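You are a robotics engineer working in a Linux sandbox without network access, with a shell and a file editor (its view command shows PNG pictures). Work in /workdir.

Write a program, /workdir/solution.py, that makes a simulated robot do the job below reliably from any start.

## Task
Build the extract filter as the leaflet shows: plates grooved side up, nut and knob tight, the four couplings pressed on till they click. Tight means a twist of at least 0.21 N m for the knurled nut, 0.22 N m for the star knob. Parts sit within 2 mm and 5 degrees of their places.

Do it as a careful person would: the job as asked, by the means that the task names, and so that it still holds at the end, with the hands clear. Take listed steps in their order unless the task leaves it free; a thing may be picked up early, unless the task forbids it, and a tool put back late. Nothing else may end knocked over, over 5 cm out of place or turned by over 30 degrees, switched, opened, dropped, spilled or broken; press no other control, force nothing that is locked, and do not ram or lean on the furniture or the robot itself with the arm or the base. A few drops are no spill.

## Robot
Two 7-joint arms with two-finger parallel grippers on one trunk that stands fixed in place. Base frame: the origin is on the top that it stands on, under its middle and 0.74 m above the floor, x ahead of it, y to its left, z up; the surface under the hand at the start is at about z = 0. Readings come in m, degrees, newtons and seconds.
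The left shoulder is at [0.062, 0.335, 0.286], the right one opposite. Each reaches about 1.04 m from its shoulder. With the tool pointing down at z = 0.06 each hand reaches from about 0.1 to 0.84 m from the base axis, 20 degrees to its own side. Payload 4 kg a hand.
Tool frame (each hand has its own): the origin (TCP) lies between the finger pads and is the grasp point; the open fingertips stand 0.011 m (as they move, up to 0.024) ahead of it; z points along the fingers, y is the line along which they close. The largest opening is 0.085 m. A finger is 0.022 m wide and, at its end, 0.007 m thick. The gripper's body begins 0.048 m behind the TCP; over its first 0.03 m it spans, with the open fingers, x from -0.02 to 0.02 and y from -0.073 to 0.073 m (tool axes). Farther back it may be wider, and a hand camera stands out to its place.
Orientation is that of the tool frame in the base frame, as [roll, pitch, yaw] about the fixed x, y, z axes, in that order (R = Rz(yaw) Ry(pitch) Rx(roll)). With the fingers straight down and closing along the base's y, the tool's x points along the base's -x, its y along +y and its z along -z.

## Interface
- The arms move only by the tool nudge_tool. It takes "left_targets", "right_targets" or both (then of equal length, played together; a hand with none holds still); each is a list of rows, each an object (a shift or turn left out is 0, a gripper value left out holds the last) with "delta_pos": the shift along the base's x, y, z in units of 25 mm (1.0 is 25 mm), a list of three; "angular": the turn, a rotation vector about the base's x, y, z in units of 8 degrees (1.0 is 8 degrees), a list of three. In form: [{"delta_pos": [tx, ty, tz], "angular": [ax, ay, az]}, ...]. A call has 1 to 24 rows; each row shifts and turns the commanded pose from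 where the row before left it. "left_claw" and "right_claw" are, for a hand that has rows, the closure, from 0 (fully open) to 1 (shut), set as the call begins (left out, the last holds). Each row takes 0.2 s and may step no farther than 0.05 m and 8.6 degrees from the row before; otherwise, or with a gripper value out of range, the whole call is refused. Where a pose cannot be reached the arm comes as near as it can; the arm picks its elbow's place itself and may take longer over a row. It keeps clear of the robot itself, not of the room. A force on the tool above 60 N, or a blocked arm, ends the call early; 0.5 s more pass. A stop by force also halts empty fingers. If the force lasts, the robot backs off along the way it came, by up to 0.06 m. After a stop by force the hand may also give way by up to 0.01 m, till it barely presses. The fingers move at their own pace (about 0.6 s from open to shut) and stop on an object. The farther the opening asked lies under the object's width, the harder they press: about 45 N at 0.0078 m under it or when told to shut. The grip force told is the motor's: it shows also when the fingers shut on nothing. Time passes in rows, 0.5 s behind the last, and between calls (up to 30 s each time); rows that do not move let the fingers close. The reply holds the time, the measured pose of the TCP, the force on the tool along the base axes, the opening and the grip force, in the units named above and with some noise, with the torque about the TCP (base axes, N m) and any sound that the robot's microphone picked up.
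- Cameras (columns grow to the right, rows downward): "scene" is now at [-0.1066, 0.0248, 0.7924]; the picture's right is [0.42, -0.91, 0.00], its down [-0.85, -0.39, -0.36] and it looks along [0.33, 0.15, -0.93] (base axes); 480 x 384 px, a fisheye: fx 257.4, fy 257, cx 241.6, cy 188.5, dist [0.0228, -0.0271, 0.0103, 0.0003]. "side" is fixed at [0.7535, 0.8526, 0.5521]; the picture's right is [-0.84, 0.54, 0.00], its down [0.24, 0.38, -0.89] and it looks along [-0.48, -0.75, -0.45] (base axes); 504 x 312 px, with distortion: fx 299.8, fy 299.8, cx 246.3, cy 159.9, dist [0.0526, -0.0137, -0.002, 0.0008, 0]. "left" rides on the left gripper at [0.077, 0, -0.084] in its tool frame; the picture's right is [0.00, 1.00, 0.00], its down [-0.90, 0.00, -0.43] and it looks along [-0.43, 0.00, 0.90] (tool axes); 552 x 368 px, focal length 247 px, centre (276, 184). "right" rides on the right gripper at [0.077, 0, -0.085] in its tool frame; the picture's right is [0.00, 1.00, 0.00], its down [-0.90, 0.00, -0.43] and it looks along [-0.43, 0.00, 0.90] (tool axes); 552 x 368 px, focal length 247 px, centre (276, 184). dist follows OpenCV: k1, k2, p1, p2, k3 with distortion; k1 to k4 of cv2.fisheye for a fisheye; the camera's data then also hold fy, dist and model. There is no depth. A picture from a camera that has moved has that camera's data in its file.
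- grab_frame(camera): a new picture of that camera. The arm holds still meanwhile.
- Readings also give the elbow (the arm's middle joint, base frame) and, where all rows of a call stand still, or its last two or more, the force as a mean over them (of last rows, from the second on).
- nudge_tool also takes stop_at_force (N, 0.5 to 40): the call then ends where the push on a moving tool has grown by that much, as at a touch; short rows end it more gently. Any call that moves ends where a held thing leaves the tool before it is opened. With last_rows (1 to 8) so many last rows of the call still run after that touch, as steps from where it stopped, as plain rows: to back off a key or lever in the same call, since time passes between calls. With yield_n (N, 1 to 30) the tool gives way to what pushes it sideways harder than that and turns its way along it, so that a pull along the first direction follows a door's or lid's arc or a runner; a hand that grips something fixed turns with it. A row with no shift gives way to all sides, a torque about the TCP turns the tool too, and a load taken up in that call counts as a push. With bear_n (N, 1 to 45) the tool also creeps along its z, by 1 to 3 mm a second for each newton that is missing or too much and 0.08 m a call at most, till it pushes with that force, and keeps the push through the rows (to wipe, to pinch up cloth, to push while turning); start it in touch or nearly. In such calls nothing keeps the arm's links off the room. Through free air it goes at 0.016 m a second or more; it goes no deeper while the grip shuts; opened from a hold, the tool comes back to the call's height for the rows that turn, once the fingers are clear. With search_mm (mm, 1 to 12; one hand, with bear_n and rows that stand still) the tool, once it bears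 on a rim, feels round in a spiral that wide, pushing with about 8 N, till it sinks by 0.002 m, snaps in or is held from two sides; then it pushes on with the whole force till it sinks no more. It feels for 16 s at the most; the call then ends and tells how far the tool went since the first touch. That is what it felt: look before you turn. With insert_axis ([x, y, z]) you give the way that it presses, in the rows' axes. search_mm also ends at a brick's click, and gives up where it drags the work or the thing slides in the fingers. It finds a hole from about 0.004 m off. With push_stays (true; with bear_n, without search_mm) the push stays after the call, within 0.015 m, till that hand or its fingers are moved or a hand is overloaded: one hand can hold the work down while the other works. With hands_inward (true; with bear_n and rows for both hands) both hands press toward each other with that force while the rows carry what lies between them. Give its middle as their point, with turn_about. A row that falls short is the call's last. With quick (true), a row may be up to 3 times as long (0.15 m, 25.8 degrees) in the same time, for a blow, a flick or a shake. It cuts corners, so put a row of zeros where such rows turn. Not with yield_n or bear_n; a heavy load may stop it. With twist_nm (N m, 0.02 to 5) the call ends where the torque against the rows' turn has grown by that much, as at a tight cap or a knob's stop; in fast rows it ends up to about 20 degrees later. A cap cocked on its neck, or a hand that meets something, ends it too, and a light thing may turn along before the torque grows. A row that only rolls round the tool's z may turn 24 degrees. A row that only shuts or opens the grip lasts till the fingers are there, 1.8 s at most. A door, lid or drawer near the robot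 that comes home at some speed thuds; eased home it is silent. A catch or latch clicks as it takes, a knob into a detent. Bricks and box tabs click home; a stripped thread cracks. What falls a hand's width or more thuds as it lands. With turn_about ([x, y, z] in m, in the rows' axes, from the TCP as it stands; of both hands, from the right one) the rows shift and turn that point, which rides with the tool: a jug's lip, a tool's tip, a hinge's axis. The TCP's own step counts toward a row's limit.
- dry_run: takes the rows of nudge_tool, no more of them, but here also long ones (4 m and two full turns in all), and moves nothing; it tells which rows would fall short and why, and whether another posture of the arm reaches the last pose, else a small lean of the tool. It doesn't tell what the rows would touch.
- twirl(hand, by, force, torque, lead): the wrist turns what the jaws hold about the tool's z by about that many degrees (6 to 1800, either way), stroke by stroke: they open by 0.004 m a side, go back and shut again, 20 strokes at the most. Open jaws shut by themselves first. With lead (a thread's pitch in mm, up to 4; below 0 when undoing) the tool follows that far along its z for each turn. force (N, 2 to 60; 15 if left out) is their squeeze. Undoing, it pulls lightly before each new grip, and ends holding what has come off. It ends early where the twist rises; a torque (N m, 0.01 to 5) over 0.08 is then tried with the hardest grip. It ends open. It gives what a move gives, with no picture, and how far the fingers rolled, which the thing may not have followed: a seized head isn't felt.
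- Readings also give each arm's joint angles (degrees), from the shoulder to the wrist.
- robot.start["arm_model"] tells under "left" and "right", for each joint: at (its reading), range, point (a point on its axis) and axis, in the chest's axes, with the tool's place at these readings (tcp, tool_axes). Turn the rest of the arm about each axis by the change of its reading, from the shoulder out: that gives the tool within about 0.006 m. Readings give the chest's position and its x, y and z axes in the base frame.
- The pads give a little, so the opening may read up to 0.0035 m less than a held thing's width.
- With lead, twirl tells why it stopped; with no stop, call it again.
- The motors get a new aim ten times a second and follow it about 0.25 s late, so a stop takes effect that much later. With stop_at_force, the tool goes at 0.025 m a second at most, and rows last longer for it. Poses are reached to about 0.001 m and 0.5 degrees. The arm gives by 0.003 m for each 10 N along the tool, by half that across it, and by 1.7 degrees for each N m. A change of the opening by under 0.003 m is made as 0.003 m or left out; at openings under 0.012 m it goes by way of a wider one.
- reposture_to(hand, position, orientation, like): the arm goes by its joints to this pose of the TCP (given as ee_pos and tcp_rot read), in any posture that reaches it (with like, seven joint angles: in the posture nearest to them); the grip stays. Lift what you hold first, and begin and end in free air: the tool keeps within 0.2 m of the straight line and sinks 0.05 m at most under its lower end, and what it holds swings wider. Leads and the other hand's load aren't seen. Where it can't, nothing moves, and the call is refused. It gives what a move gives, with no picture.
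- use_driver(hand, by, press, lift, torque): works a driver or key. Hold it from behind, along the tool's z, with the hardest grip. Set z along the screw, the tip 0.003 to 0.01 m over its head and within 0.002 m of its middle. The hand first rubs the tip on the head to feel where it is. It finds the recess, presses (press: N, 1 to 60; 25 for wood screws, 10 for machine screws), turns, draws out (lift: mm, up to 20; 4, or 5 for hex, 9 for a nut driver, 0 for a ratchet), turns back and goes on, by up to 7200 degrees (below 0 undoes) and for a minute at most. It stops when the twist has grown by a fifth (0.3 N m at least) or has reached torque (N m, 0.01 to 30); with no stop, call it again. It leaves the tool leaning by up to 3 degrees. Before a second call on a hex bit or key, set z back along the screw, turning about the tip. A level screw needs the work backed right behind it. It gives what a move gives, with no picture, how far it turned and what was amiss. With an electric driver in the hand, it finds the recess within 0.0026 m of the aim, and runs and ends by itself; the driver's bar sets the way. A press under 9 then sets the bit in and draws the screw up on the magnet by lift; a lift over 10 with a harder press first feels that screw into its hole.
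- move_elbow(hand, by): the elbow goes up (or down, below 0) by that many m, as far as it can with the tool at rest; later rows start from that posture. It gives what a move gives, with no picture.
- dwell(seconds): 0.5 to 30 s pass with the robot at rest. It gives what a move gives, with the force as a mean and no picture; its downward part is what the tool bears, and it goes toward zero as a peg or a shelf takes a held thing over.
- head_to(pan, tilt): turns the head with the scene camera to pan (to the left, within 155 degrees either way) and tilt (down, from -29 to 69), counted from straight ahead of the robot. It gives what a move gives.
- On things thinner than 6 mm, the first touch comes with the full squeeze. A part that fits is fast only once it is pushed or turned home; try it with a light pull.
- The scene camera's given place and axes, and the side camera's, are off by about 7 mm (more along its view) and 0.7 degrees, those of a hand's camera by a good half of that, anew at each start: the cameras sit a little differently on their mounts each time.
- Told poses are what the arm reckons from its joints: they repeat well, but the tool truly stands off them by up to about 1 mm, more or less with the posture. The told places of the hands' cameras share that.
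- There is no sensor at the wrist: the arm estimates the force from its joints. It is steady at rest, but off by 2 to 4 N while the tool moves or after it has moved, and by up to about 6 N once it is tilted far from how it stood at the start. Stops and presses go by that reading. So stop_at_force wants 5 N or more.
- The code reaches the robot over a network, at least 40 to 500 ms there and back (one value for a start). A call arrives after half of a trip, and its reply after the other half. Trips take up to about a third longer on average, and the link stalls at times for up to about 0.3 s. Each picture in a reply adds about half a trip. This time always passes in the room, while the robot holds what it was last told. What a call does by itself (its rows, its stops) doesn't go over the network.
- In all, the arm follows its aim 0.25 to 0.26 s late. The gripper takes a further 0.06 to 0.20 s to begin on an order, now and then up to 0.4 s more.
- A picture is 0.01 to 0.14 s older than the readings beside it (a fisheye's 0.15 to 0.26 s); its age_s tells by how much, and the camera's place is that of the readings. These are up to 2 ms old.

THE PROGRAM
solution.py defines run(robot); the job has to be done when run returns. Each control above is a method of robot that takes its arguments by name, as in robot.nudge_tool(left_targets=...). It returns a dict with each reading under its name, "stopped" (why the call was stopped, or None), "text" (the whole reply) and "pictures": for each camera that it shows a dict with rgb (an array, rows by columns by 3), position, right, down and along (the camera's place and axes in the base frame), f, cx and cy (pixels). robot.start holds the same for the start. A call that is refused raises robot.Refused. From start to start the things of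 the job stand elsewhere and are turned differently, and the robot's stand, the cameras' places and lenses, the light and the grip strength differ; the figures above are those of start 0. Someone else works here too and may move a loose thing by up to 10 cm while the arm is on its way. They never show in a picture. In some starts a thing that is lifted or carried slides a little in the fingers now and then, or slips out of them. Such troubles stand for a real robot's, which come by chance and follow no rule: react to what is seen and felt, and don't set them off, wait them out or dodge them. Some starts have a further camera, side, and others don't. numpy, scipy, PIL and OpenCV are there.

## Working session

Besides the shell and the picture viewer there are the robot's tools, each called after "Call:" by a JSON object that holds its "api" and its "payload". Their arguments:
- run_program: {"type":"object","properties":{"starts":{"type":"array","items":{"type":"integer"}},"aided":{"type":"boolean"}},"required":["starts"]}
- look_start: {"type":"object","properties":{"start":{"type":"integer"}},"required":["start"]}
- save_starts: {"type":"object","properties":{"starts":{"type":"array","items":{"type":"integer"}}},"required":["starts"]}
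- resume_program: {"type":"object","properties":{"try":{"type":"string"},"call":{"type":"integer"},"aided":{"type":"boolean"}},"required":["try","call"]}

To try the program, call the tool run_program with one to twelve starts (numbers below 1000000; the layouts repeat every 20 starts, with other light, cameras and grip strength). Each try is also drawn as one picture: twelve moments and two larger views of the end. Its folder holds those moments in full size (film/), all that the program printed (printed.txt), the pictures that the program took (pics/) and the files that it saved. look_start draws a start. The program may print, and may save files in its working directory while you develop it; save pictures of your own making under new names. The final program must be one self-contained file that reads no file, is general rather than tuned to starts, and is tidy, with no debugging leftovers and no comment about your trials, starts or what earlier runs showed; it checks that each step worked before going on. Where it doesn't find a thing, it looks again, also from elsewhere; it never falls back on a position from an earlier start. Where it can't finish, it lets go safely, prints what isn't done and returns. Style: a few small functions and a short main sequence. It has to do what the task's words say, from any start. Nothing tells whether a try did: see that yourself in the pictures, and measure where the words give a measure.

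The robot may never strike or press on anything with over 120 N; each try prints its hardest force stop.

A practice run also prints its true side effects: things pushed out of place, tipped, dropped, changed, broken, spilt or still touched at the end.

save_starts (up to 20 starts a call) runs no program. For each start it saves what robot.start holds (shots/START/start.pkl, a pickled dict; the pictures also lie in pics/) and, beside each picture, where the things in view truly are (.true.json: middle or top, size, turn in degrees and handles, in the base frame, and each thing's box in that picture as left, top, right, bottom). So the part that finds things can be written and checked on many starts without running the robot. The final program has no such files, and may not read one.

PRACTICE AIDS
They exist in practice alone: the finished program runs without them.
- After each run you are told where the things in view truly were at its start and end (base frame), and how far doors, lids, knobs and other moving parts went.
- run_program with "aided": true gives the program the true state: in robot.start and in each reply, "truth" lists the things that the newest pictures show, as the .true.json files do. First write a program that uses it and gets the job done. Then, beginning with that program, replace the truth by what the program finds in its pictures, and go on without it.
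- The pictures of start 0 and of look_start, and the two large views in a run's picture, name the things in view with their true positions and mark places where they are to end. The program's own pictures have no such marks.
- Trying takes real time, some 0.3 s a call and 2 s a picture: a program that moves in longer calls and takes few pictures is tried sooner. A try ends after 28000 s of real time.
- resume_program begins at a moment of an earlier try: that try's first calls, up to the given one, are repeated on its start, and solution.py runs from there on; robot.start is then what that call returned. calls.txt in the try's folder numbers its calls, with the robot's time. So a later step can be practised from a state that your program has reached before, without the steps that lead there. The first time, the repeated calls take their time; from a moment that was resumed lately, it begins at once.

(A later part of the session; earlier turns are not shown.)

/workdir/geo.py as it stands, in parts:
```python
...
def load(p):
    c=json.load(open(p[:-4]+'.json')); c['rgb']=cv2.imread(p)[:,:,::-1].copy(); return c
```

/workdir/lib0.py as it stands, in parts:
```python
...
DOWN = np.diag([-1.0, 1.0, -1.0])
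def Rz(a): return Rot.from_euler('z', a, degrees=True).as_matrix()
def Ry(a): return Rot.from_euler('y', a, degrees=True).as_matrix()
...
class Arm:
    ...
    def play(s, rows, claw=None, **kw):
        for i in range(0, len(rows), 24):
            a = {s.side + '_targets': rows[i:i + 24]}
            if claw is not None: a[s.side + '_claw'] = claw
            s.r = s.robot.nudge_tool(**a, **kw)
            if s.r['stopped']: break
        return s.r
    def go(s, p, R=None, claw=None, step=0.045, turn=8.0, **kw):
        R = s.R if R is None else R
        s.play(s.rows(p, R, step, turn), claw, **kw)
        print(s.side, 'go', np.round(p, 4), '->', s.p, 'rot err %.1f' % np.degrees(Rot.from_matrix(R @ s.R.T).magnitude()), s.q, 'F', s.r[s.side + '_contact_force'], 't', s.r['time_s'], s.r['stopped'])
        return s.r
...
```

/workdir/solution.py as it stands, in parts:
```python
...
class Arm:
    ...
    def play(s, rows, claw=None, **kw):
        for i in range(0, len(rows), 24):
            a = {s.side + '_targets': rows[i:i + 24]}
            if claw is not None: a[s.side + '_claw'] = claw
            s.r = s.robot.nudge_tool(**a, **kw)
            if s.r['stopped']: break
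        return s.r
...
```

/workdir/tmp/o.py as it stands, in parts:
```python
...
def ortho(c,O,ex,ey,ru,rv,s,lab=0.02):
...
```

View /workdir/tmp/a.png

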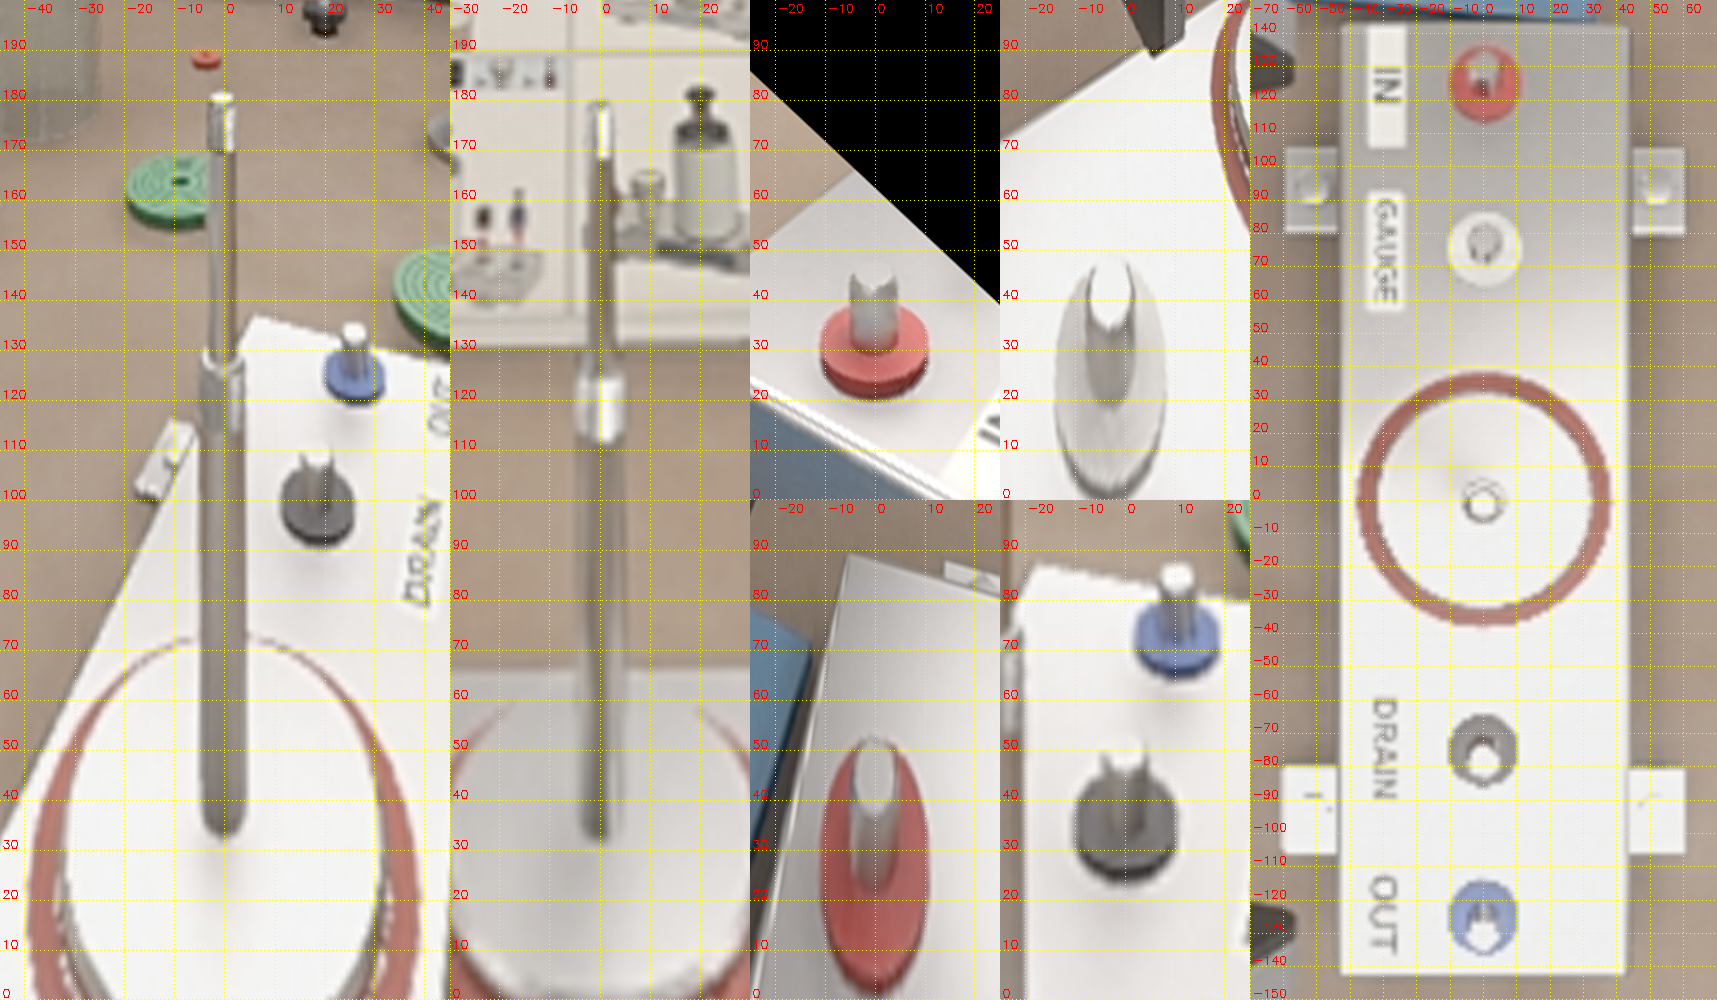

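```bash
cd /workdir
cat lib0.py > solution.py; cat >> solution.py <<'E'
def run(robot):
    L, Rr = Arm(robot, 'left'), Arm(robot, 'right')
    def show(tag, p, R):
        print(tag, 'dp', np.round((L.p-p)*1000,1), 'dr', np.round(np.degrees(Rot.from_matrix(L.R@R.T).as_rotvec()),2), 'F', L.r['left_contact_force'], L.r['time_s'])
    p=np.array([0.35,0.15,0.3]); R=DOWN
    L.go(p,R); show('arrive',p,R)
    for i in range(2):
        L.r=robot.dwell(seconds=1); show('dwell',p,R)
    for i in range(2):
        L.play([{}]); show('zero',p,R)
    for ax in range(3):
        for s in (1,1,1,1,1,-1,-1,-1,-1,-1):
            d=[0,0,0]; d[ax]=s*0.3/25
            L.play([dict(delta_pos=d)]); show('step %d %d'%(ax,s),p,R)
    L.play([dict(delta_pos=[0,0,-.2])]*4); show('down 20',p,R)
    L.play([dict(delta_pos=[0,0,-.2])]*4); show('down 20',p,R)
    L.play([dict(delta_pos=[0,0,-.2])]*4,stop_at_force=8); show('down 20',p,R)
    L.play([dict(delta_pos=[0,0,-.2])]*4,stop_at_force=8); show('down 20',p,R)
    L.play([dict(delta_pos=[0,0,.8])]*4); show('up 80',p,R)
    for yaw in (150,-100,0):
        R=Rz(yaw)@Ry(50)@DOWN; p=np.array([0.35,0.05,0.3])
        try:
            L.r=robot.reposture_to(hand='left',position=list(p),orientation=list(Rot.from_matrix(R).as_euler('xyz',degrees=True)),like=[20,20,0,100,0,60,0])
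            show('repost',p,R); print(L.q)
            L.play([{}]); show('zero',p,R)
        except robot.Refused as e: print('refused',e)
    print(L.r['text'])
E
```

```text
(no output)
```

Call:
{"api": "run_program", "payload": {"starts": [0]}}

```text
start 0: the program ran to its end; ended at 55 s after 45 calls; force stops 0; side effects: none; picture: runs/006_start0/film.png
truly, at the start (base frame, m): outlet plate middle [0.262, -0.102, 0.005], turned 9.0 degrees; filter pad middle [0.226, 0.486, 0.019], turned -95.0 degrees; inlet plate middle [0.018, -0.226, 0.005], turned 73.0 degrees; filter pad middle [0.218, 0.398, 0.019], turned -95.0 degrees; outlet plate middle [0.409, -0.135, 0.005], turned 78.0 degrees; filter pad middle [0.21, 0.31, 0.019], turned -95.0 degrees; inlet plate middle [0.127, 0.208, 0.005], turned 64.0 degrees; filter pad middle [0.302, 0.434, 0.019], turned -95.0 degrees; outlet plate middle [0.112, -0.044, 0.005], turned -75.0 degrees; filter pad middle [0.293, 0.347, 0.019], turned -95.0 degrees; pressure disc middle [0.266, -0.245, 0.005], turned 150.0 degrees; filter bell middle [0.532, -0.192, 0.068], turned 133.0 degrees; sealing washer middle [0.461, -0.298, 0.004], turned -111.0 degrees; knurled nut middle [0.167, 0.062, 0.007], turned 64.0 degrees; star knob middle [0.394, -0.389, 0.013], turned -110.0 degrees; inlet tail middle [0.411, 0.437, 0.011], turned -135.0 degrees
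truly, at the end (base frame, m): outlet plate middle [0.262, -0.102, 0.005], turned 9.0 degrees; filter pad middle [0.226, 0.486, 0.019], turned -95.0 degrees; inlet plate middle [0.018, -0.226, 0.005], turned 73.0 degrees; filter pad middle [0.218, 0.398, 0.019], turned -95.0 degrees; outlet plate middle [0.409, -0.135, 0.005], turned 78.0 degrees; filter pad middle [0.21, 0.31, 0.019], turned -95.0 degrees; inlet plate middle [0.127, 0.208, 0.005], turned 64.0 degrees; filter pad middle [0.302, 0.434, 0.019], turned -95.0 degrees; outlet plate middle [0.112, -0.044, 0.005], turned -75.0 degrees; filter pad middle [0.293, 0.347, 0.019], turned -95.0 degrees; pressure disc middle [0.266, -0.245, 0.005], turned 150.0 degrees; filter bell middle [0.532, -0.192, 0.068], turned 133.0 degrees; sealing washer middle [0.461, -0.298, 0.004], turned -111.0 degrees; knurled nut middle [0.167, 0.062, 0.007], turned 64.0 degrees; star knob middle [0.394, -0.389, 0.013], turned -110.0 degrees; inlet tail middle [0.411, 0.437, 0.011], turned -135.0 degrees
.8] 19.4
step 1 -1 dp [0.2 0.4 0.3] dr [0.1 0.  0.2] F [-0.2, -0.7, 0.6] 20.1
step 1 -1 dp [0.2 0.4 0.3] dr [0.1 0.  0.2] F [-0.2, -0.5, 0.6] 20.9
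step 2 1 dp [0.2 0.4 0.3] dr [0.1 0.  0.2] F [-0.2, -0.5, 0.5] 21.6
step 2 1 dp [ 0.4 -0.2  0.8] dr [0.1 0.1 0.1] F [-0.7, -1.5, 0.8] 22.4
step 2 1 dp [ 0.5 -0.1  1. ] dr [0.1 0.  0.2] F [-0.5, -1.6, 0.7] 23.1
step 2 1 dp [ 0.5 -0.1  1. ] dr [0.1 0.  0.2] F [-0.5, -1.6, 0.8] 23.9
step 2 1 dp [0.5 0.1 1.9] dr [0.1 0.  0.2] F [-0.9, -1.8, 0.9] 24.6
step 2 -1 dp [0.5 0.1 1.8] dr [0.1 0.  0.2] F [-1.0, -1.8, 0.7] 25.4
step 2 -1 dp [0.5 0.  0.7] dr [0.1 0.  0.2] F [-1.2, -1.9, 1.6] 26.1
step 2 -1 dp [0.5 0.  0.7] dr [0.1 0.  0.2] F [-1.4, -1.8, 1.4] 26.8
step 2 -1 dp [0.5 0.  0.7] dr [0.1 0.  0.2] F [-1.4, -1.6, 1.3] 27.6
step 2 -1 dp [0.5 0.  0.7] dr [0.1 0.  0.2] F [-1.4, -1.5, 1.5] 28.3
down 20 dp [  0.4   0.4 -20.3] dr [0.1 0.1 0.2] F [-0.2, -1.2, 1.5] 29.7
down 20 dp [  0.3  -0.1 -40.4] dr [0.1 0.1 0.1] F [-0.9, -2.2, 1.5] 31.0
down 20 dp [  0.2   0.2 -60.1] dr [0.1 0.1 0.1] F [-0.3, -1.7, 1.8] 32.4
down 20 dp [  0.1   0.  -79.9] dr [-0.   0.1  0.1] F [-0.5, -1.2, 2.9] 33.7
up 80 dp [-0.3  0.   0.6] dr [0.  0.  0.2] F [-1.6, -0.5, 0.0] 35.1
repost dp [-0.2  0.   0.1] dr [ 0.26  0.19 -0.15] F [1.0, -0.4, 0.9] 45.6
[-11.1 -15.7 -56.3 136.6  25.    4.9 -43.8]
zero dp [-0.3  0.   0. ] dr [ 0.26  0.19 -0.15] F [1.1, -0.4, 0.9] 46.3
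refused it found no way there; nothing moved
repost dp [ 0.2  0.2 -0.4] dr [ 0.   0.1 -0. ] F [-1.3, -0.5, 1.7] 54.5
[  2.2  71.6 -93.9  60.1  24.5 117.4  96.9]
zero dp [ 0.2  0.2 -0.2] dr [0.  0.  0.1] F [-1.2, -0.4, 1.7] 55.3
time_s: 55.3
left_ee_pos: [0.3502, 0.0502, 0.2998]
left_tcp_rot: [180.0, -50.0, -179.9]
left_contact_force: [-1.2, -0.4, 1.7]
left_mean force: [-1.27, -0.48, 1.63]
left_torque: [-0.13, -0.45, -0.14]
left_opening: 0.0853
left_finger_force: 0.1
left_joint angles: [2.2, 71.5, -93.9, 60.1, 24.5, 117.4, 96.9]
left_elbow: [0.4569, 0.3271, 0.4249]
right_ee_pos: [0.3328, -0.1757, 0.4631]
right_tcp_rot: [-180.0, 0.0, 179.9]
right_contact_force: [-0.1, -0.1, -0.3]
right_mean force: [-0.02, -0.05, -0.32]
right_torque: [0.03, 0.01, -0.02]
right_opening: 0.0853
right_finger_force: 0.1
right_joint angles: [29.3, 0.8, 0.0, 77.1, 0.0, 102.1, 150.7]
right_elbow: [0.068, -0.3321, 0.7071]
left joints allow a turn about the tool's z of: [80.0, -320.0]
chest position: [-0.0001, -0.0002, 0.2859]
chest axes: [[1.0, 0.0, 0.0], [0.0, 1.0, 0.0], [0.0, 0.0, 1.0]]
head pan, tilt: [24.9, 68.8]
```

```bash
cd /workdir; head -52 $(ls -d runs/* | tail -1)/printed.txt
```

```text
left go [0.35 0.15 0.3 ] -> [0.3499 0.1498 0.3006] rot err 0.2 [ 15.8   6.5 -17.7 101.3   2.1  72.6 145.8] F [0.0, -1.0, 2.1] t 1.4 None
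arrive dp [-0.1 -0.2  0.6] dr [0.1 0.  0.2] F [0.0, -1.0, 2.1] 1.4
dwell dp [-0.1 -0.2  0.4] dr [0.1 0.  0.2] F [0.0, -0.7, 2.1] 2.9
dwell dp [-0.1 -0.2  0.4] dr [0.1 0.  0.2] F [0.0, -0.9, 1.9] 4.4
zero dp [-0.1 -0.2  0.4] dr [0.1 0.  0.2] F [0.1, -0.9, 2.0] 5.2
zero dp [-0.1 -0.2  0.4] dr [0.1 0.  0.2] F [0.1, -0.8, 2.1] 5.9
step 0 1 dp [-0.1 -0.2  0.4] dr [0.1 0.  0.2] F [0.3, -1.1, 2.0] 6.7
step 0 1 dp [0.9 0.4 0.3] dr [0.1 0.  0.2] F [-0.1, -0.5, 1.8] 7.4
step 0 1 dp [0.8 0.3 0.3] dr [0.1 0.  0.2] F [-0.2, -0.2, 2.0] 8.2
step 0 1 dp [ 1.4 -0.7  0.5] dr [0.1 0.1 0.2] F [-0.6, -0.6, 2.3] 8.9
step 0 1 dp [ 1.4 -0.7  0.5] dr [0.1 0.  0.2] F [-0.7, -0.7, 2.2] 9.7
step 0 -1 dp [ 1.4 -0.7  0.4] dr [0.1 0.1 0.2] F [-1.5, -1.9, 1.3] 10.4
step 0 -1 dp [ 1.4 -0.6  0.5] dr [0.1 0.  0.2] F [-1.4, -1.5, 1.1] 11.2
step 0 -1 dp [ 1.4 -0.6  0.5] dr [0.1 0.  0.2] F [-1.5, -1.8, 1.4] 11.9
step 0 -1 dp [1.  0.6 0.1] dr [0.  0.  0.2] F [-1.4, -2.1, 1.3] 12.7
step 0 -1 dp [-0.3 -0.3  0.2] dr [0.1 0.  0.2] F [-0.8, -1.9, 1.5] 13.4
step 1 1 dp [-0.2 -0.2  0.3] dr [0.1 0.  0.2] F [-0.8, -1.9, 1.5] 14.2
step 1 1 dp [-0.2 -0.2  0.2] dr [0.1 0.  0.2] F [-0.8, -1.8, 1.5] 14.9
step 1 1 dp [0.2 0.9 0.1] dr [-0.   0.1  0.2] F [-1.1, -1.3, 1.7] 15.6
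step 1 1 dp [0.1 0.5 0.1] dr [0.1 0.  0.2] F [-0.8, -1.4, 1.9] 16.4
step 1 1 dp [-0.4  1.4  0.1] dr [0.1 0.  0.2] F [-0.6, -0.7, 0.8] 17.1
step 1 -1 dp [-0.4  1.3  0.2] dr [0.1 0.  0.2] F [-0.6, -0.8, 0.6] 17.9
step 1 -1 dp [0.2 0.3 0.3] dr [0.1 0.  0.2] F [-0.4, -0.6, 0.6] 18.6
step 1 -1 dp [0.2 0.4 0.3] dr [0.1 0.  0.2] F [0.0, -0.5, 0.8] 19.4
step 1 -1 dp [0.2 0.4 0.3] dr [0.1 0.  0.2] F [-0.2, -0.7, 0.6] 20.1
step 1 -1 dp [0.2 0.4 0.3] dr [0.1 0.  0.2] F [-0.2, -0.5, 0.6] 20.9
step 2 1 dp [0.2 0.4 0.3] dr [0.1 0.  0.2] F [-0.2, -0.5, 0.5] 21.6
step 2 1 dp [ 0.4 -0.2  0.8] dr [0.1 0.1 0.1] F [-0.7, -1.5, 0.8] 22.4
step 2 1 dp [ 0.5 -0.1  1. ] dr [0.1 0.  0.2] F [-0.5, -1.6, 0.7] 23.1
step 2 1 dp [ 0.5 -0.1  1. ] dr [0.1 0.  0.2] F [-0.5, -1.6, 0.8] 23.9
step 2 1 dp [0.5 0.1 1.9] dr [0.1 0.  0.2] F [-0.9, -1.8, 0.9] 24.6
step 2 -1 dp [0.5 0.1 1.8] dr [0.1 0.  0.2] F [-1.0, -1.8, 0.7] 25.4
step 2 -1 dp [0.5 0.  0.7] dr [0.1 0.  0.2] F [-1.2, -1.9, 1.6] 26.1
step 2 -1 dp [0.5 0.  0.7] dr [0.1 0.  0.2] F [-1.4, -1.8, 1.4] 26.8
step 2 -1 dp [0.5 0.  0.7] dr [0.1 0.  0.2] F [-1.4, -1.6, 1.3] 27.6
step 2 -1 dp [0.5 0.  0.7] dr [0.1 0.  0.2] F [-1.4, -1.5, 1.5] 28.3
down 20 dp [  0.4   0.4 -20.3] dr [0.1 0.1 0.2] F [-0.2, -1.2, 1.5] 29.7
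down 20 dp [  0.3  -0.1 -40.4] dr [0.1 0.1 0.1] F [-0.9, -2.2, 1.5] 31.0
down 20 dp [  0.2   0.2 -60.1] dr [0.1 0.1 0.1] F [-0.3, -1.7, 1.8] 32.4
down 20 dp [  0.1   0.  -79.9] dr [-0.   0.1  0.1] F [-0.5, -1.2, 2.9] 33.7
up 80 dp [-0.3  0.   0.6] dr [0.  0.  0.2] F [-1.6, -0.5, 0.0] 35.1
repost dp [-0.2  0.   0.1] dr [ 0.26  0.19 -0.15] F [1.0, -0.4, 0.9] 45.6
[-11.1 -15.7 -56.3 136.6  25.    4.9 -43.8]
zero dp [-0.3  0.   0. ] dr [ 0.26  0.19 -0.15] F [1.1, -0.4, 0.9] 46.3
refused it found no way there; nothing moved
repost dp [ 0.2  0.2 -0.4] dr [ 0.   0.1 -0. ] F [-1.3, -0.5, 1.7] 54.5
[  2.2  71.6 -93.9  60.1  24.5 117.4  96.9]
zero dp [ 0.2  0.2 -0.2] dr [0.  0.  0.1] F [-1.2, -0.4, 1.7] 55.3
time_s: 55.3
left_ee_pos: [0.3502, 0.0502, 0.2998]
left_tcp_rot: [180.0, -50.0, -179.9]
left_contact_force: [-1.2, -0.4, 1.7]
```

```bash
cd /workdir
cat > tmp/k.py <<'E'
import pickle,numpy as np
from scipy.spatial.transform import Rotation as Rot
np.set_printoptions(suppress=True,precision=4,linewidth=200)
for s in (0,7):
  d=pickle.load(open(f'shots/{s}/start.pkl','rb'))
  for side in('left','right'):
    m=d['arm_model'][side]; P=np.array(m['point']+[m['tcp']]); A=np.array(m['axis']+list(np.array(m['tool_axes']).T))
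    for i in range(7):
        R=Rot.from_rotvec(-A[i]*np.radians(m['at'][i])).as_matrix()
        P[i+1:]=(P[i+1:]-P[i])@R.T+P[i]; A[i+1:]=A[i+1:]@R.T
    print(side); print(np.c_[P,A[:8]]); print(A[7:])
E
python3 tmp/k.py | head -36
```

```text
left
[[ 0.06    0.33   -0.1283  0.      0.     -1.    ]
 [ 0.06    0.3354  0.     -0.      1.      0.    ]
 [ 0.06    0.3417  0.2104 -0.0001 -0.      1.    ]
 [ 0.0599  0.3354  0.4208  0.      1.      0.    ]
 [ 0.0599  0.329   0.6293 -0.0001 -0.      1.    ]
 [ 0.06    0.3288  0.7352 -0.      1.      0.0001]
 [ 0.06    0.3286  0.9026 -0.0001 -0.0001  1.    ]
 [ 0.0599  0.3286  1.0447 -1.     -0.     -0.0011]]
[[-1.     -0.     -0.0011]
 [ 0.     -1.     -0.0001]
 [-0.0011 -0.0001  1.    ]]
right
[[ 0.06   -0.33   -0.1283  0.      0.      1.    ]
 [ 0.06   -0.3354  0.      0.      1.      0.    ]
 [ 0.06   -0.3417  0.2104 -0.     -0.     -1.    ]
 [ 0.06   -0.3354  0.4208 -0.      0.9999 -0.    ]
 [ 0.06   -0.329   0.6293 -0.0002 -0.     -1.0001]
 [ 0.0601 -0.3288  0.7353 -0.      1.      0.    ]
 [ 0.0601 -0.3287  0.9028 -0.0002  0.     -1.    ]
 [ 0.0601 -0.3287  1.0448 -1.      0.0001 -0.    ]]
[[-1.      0.0001 -0.    ]
 [-0.0001 -1.     -0.    ]
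 [-0.     -0.      1.    ]]
left
[[ 0.06    0.33   -0.1283  0.      0.     -1.    ]
 [ 0.06    0.3353  0.      0.0001  1.      0.    ]
 [ 0.06    0.3417  0.2104 -0.0001  0.      1.    ]
 [ 0.0599  0.3354  0.4207  0.0001  1.     -0.0001]
 [ 0.0599  0.329   0.6292 -0.0001  0.0001  1.    ]
 [ 0.0599  0.3288  0.7351 -0.      1.      0.    ]
 [ 0.0599  0.3286  0.9025 -0.0002 -0.0001  1.    ]
 [ 0.0599  0.3287  1.0446 -1.     -0.      0.0028]]
[[-1.     -0.      0.0028]
 [ 0.     -1.     -0.0001]
 [ 0.0028 -0.0001  1.    ]]
```

```bash
cd /workdir; ls . runs/005_start0; mkdir -p src
cat > src/a_motion.py <<'E'
import itertools
from dataclasses import dataclass

import cv2
import numpy as np
from scipy.ndimage import map_coordinates
from scipy.optimize import least_squares
from scipy.spatial.transform import Rotation

UP = np.array([0.0, 0.0, 1.0])
UPPER_ARM, FOREARM, WRIST = 0.4208, 0.3144, 0.3095
JOINT_LIMITS = np.array([175, 126, 175, 145, 175, 117, 175])
CRUISE = 0.28


class Setback(Exception):
    """A step did not work."""


def turn(axes, angles):
    return Rotation.from_euler(axes, angles, degrees=True).as_matrix()


def facing(yaw, tilt):
    """Tool axes of a hand that points down; tilt > 0 leans it to the yaw's side, camera uppermost."""
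    return turn("ZY", [yaw, tilt + 180])


def angle_between(a, b):
    return np.degrees(Rotation.from_matrix(a @ b.T).magnitude())


class Hand:
    """One arm with its gripper and camera."""

    def __init__(self, robot, side):
        self.robot, self.side = robot, side
        self.mirror = 1 if side == "left" else -1
        self.shoulder = np.array([0.06, 0.33 * self.mirror, 0.286])
        self.signs = np.array([-self.mirror, 1, self.mirror, 1, self.mirror, 1, self.mirror])
        self.mount = np.zeros(6)
        self.read(robot.start)
        self.aim, self.aim_axes = self.position, self.axes

    def read(self, reply):
        self.reply = reply
        self.position = np.array(reply[self.side + "_ee_pos"])
        self.axes = turn("xyz", reply[self.side + "_tcp_rot"])
        self.joints = np.array(reply[self.side + "_joint angles"])
        self.opening = reply[self.side + "_opening"]
        self.force = np.array(reply[self.side + "_contact_force"])

    def forward(self, joints):
        """Tool position and axes at these joint angles."""
        a = joints * self.signs
        upper = turn("ZY", a[:2])
        fore = upper @ turn("ZY", a[2:4])
        axes = fore @ turn("ZYZ", a[4:] + [0, 0, 180])
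        return self.shoulder + UPPER_ARM * upper[:, 2] + FOREARM * fore[:, 2] + WRIST * axes[:, 2], axes

    def posture(self, position, axes):
        """Joint angles with the elbow straight up, and the degrees that they have to spare."""
        x, y, z = position - WRIST * axes[:, 2] - self.shoulder
        bend = (x * x + y * y + z * z - UPPER_ARM**2 - FOREARM**2) / (2 * UPPER_ARM * FOREARM)
        elbow = np.arccos(np.clip(bend, -1, 1))
        lean = np.arctan2(np.hypot(x, y), z) - np.arctan2(FOREARM * np.sin(elbow), UPPER_ARM + FOREARM * bend)
        swing, lean, elbow = np.degrees([np.arctan2(y, x), lean, elbow])
        w = turn("ZY", [swing, lean + elbow]).T @ axes
        wrist = np.degrees([np.arctan2(w[1, 2], w[0, 2]), np.arccos(w[2, 2]), np.arctan2(-w[2, 1], w[2, 0])])
        joints = np.array([swing, lean, 0, elbow, *wrist]) * self.signs
        spare = (JOINT_LIMITS - abs(joints)) * [0.5, 1, 1, 2, 0.3, 1, 0.5]
        return joints, min(*spare, elbow - 20, wrist[1] - 12)

    def rows(self, poses, step=0.045):
        """Rows that lead from the present aim through these poses."""
        rows, position, axes = [], self.aim, self.aim_axes
        for next_position, next_axes in poses:
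            shift = next_position - position
            spin = Rotation.from_matrix(next_axes @ axes.T).as_rotvec(degrees=True)
            count = int(max(np.linalg.norm(shift) / step, np.linalg.norm(spin) / 8.4)) + 1
            rows += [{"delta_pos": list(shift / count / 0.025), "angular": list(spin / count / 8)}] * count
            position, axes = next_position, next_axes
        return rows

    def play(self, rows, **options):
        """Runs rows; tells whether they ran to their end."""
        for first in range(0, len(rows), 24):
            self.read(self.robot.nudge_tool(**{self.side + "_targets": rows[first:first + 24]}, **options))
            if self.reply["stopped"]:
                return False
        return True

    def follow(self, poses, step=0.045, **options):
        """Moves through these poses; tells whether the tool got to the last."""
        free = self.play(self.rows(poses, step), **options)
        self.aim, self.aim_axes = poses[-1]
        arrived = free and np.linalg.norm(self.position - self.aim) < 0.004
        if not arrived or angle_between(self.axes, self.aim_axes) > 2:
            self.aim, self.aim_axes = self.position, self.axes
            return False
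        return True

    def move(self, position, axes=None, **options):
        return self.follow([(np.array(position), self.aim_axes if axes is None else axes)], **options)

    def reaches(self, position, axes):
        answer = self.robot.dry_run(**{self.side + "_targets": self.rows([(position, axes)], step=0.025)[:24]})
        return self.side + " hand would fall short" not in answer

    def travel(self, position, axes):
        """Rises, swings over to this pose and takes the planned posture there; tells whether it got there."""
        if self.aim[2] < CRUISE - 0.01:
            self.move([*self.aim[:2], CRUISE])
        goal = self.posture(position, axes)[0]
        count = int(abs(goal - self.joints).max() / 7) + 2
        shares = np.linspace(0, 1, count)[:, None]
        arc, attitudes = map(np.array, zip(*map(self.forward, self.joints + shares * (goal - self.joints))))
        arc += (1 - shares) * (self.aim - arc[0]) + shares * (position - arc[-1])
        arc[:, 2] = np.linspace(self.aim[2], position[2], count)
        arrived = self.follow(list(zip(arc[1:], attitudes[1:])))
        if arrived and abs(goal - self.joints).max() < 25:
            return True
        try:
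            orientation = Rotation.from_matrix(axes).as_euler("xyz", degrees=True)
            self.read(self.robot.reposture_to(hand=self.side, position=list(position),
                                              orientation=list(orientation), like=list(goal)))
        except self.robot.Refused:
            return arrived
        self.aim, self.aim_axes = position, axes
        return self.move(position)
E
mkdir -p dev; cat > dev/survey.py <<'E'
np.set_printoptions(suppress=True, linewidth=200, precision=3)
def run(robot):
    L, R = Hand(robot,'left'), Hand(robot,'right')
    def tr(h,p,ax):
        t=h.reply['time_s']; ok=h.travel(np.array(p),ax); print(h.side,p,ok,h.joints,h.posture(np.array(p),ax)[0].round(),round(h.reply['time_s']-t,1))
    for h in (R,L):
        m=h.mirror
        tr(h,[0.36,0.52*m,0.38],facing(90*m,12))
    for h in (L,R):
        m=h.mirror
        for x,y in ((0.36,0.52),(0.30,0.12),(0.38,0.32)):
            tr(h,[x,y*m,0.38],facing(90*m,12))
            robot.grab_frame(camera=h.side)
        tr(h,[0.36,0.52*m,0.38],facing(90*m,12))
E
python3 - <<'E'
import sys,pickle; sys.path.insert(0,'src')
from a_motion import *
np.set_printoptions(suppress=True,precision=3,linewidth=200)
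class Rb: start=pickle.load(open('shots/1/start.pkl','rb'))
for s in('left','right'):
    h=Hand(Rb,s); p,R=h.forward(h.joints); print(p-h.position,angle_between(R,h.axes),h.joints,h.posture(h.position,h.axes))
    for x,y in ((0.36,0.52),(0.30,0.12),(0.38,0.32)):
        q,sp=h.posture(np.array([x,y*h.mirror,.38]),facing(90*h.mirror,12)); p,R=h.forward(q); print(q,sp,p,angle_between(R,facing(90*h.mirror,12)))
E
cat src/a_motion.py dev/survey.py > solution.py
```

```text
.:
geo.py
lib0.py
mont.py
pics
runs
shots
solution.py
start0
tmp

runs/005_start0:
calls.txt
film
film.png
pics
printed.txt
solution.py
tmp_log.pkl
[0.001 0.002 0.   ] 0.06298704071643288 [ 48.8  22.9   4.2  48.5  -1.7 108.7 134.5] (array([ 46.885,  22.976,   0.   ,  48.404,   0.   , 108.62 , 133.115]), np.float64(8.380261193785955))
[-40.292  10.869   0.     82.143  -9.157  94.755 130.152] 22.245475747579718 [0.36 0.52 0.38] 2.3416267378372643e-14
[ 31.253  -4.475   0.     98.63  -10.407  79.72   60.06 ] 37.27990806735322 [0.3  0.12 0.38] 2.0317068054636594e-14
[ -9.639   1.511   0.     92.852 -11.838  87.725 100.327] 29.275097072067737 [0.38 0.32 0.38] 2.584973750902516e-14
[-0.003 -0.007 -0.002] 0.0989706570794178 [ 74.7 -15.5  37.3  89.1   9.6 103.2 143.7] (array([ 19.757, -10.041,  -0.   ,  88.157,   0.   , 101.884, 160.243]), np.float64(7.3787298609643415))
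[-40.292  10.869  -0.     82.143  -9.157  94.755 130.152] 22.245475747579718 [ 0.36 -0.52  0.38] 2.5053105359023198e-14
[ 31.253  -4.475  -0.     98.63  -10.407  79.72   60.06 ] 37.27990806735322 [ 0.3  -0.12  0.38] 1.8300898175077733e-14
[ -9.639   1.511  -0.     92.852 -11.838  87.725 100.327] 29.275097072067737 [ 0.38 -0.32  0.38] 1.8029419708248816e-14
```

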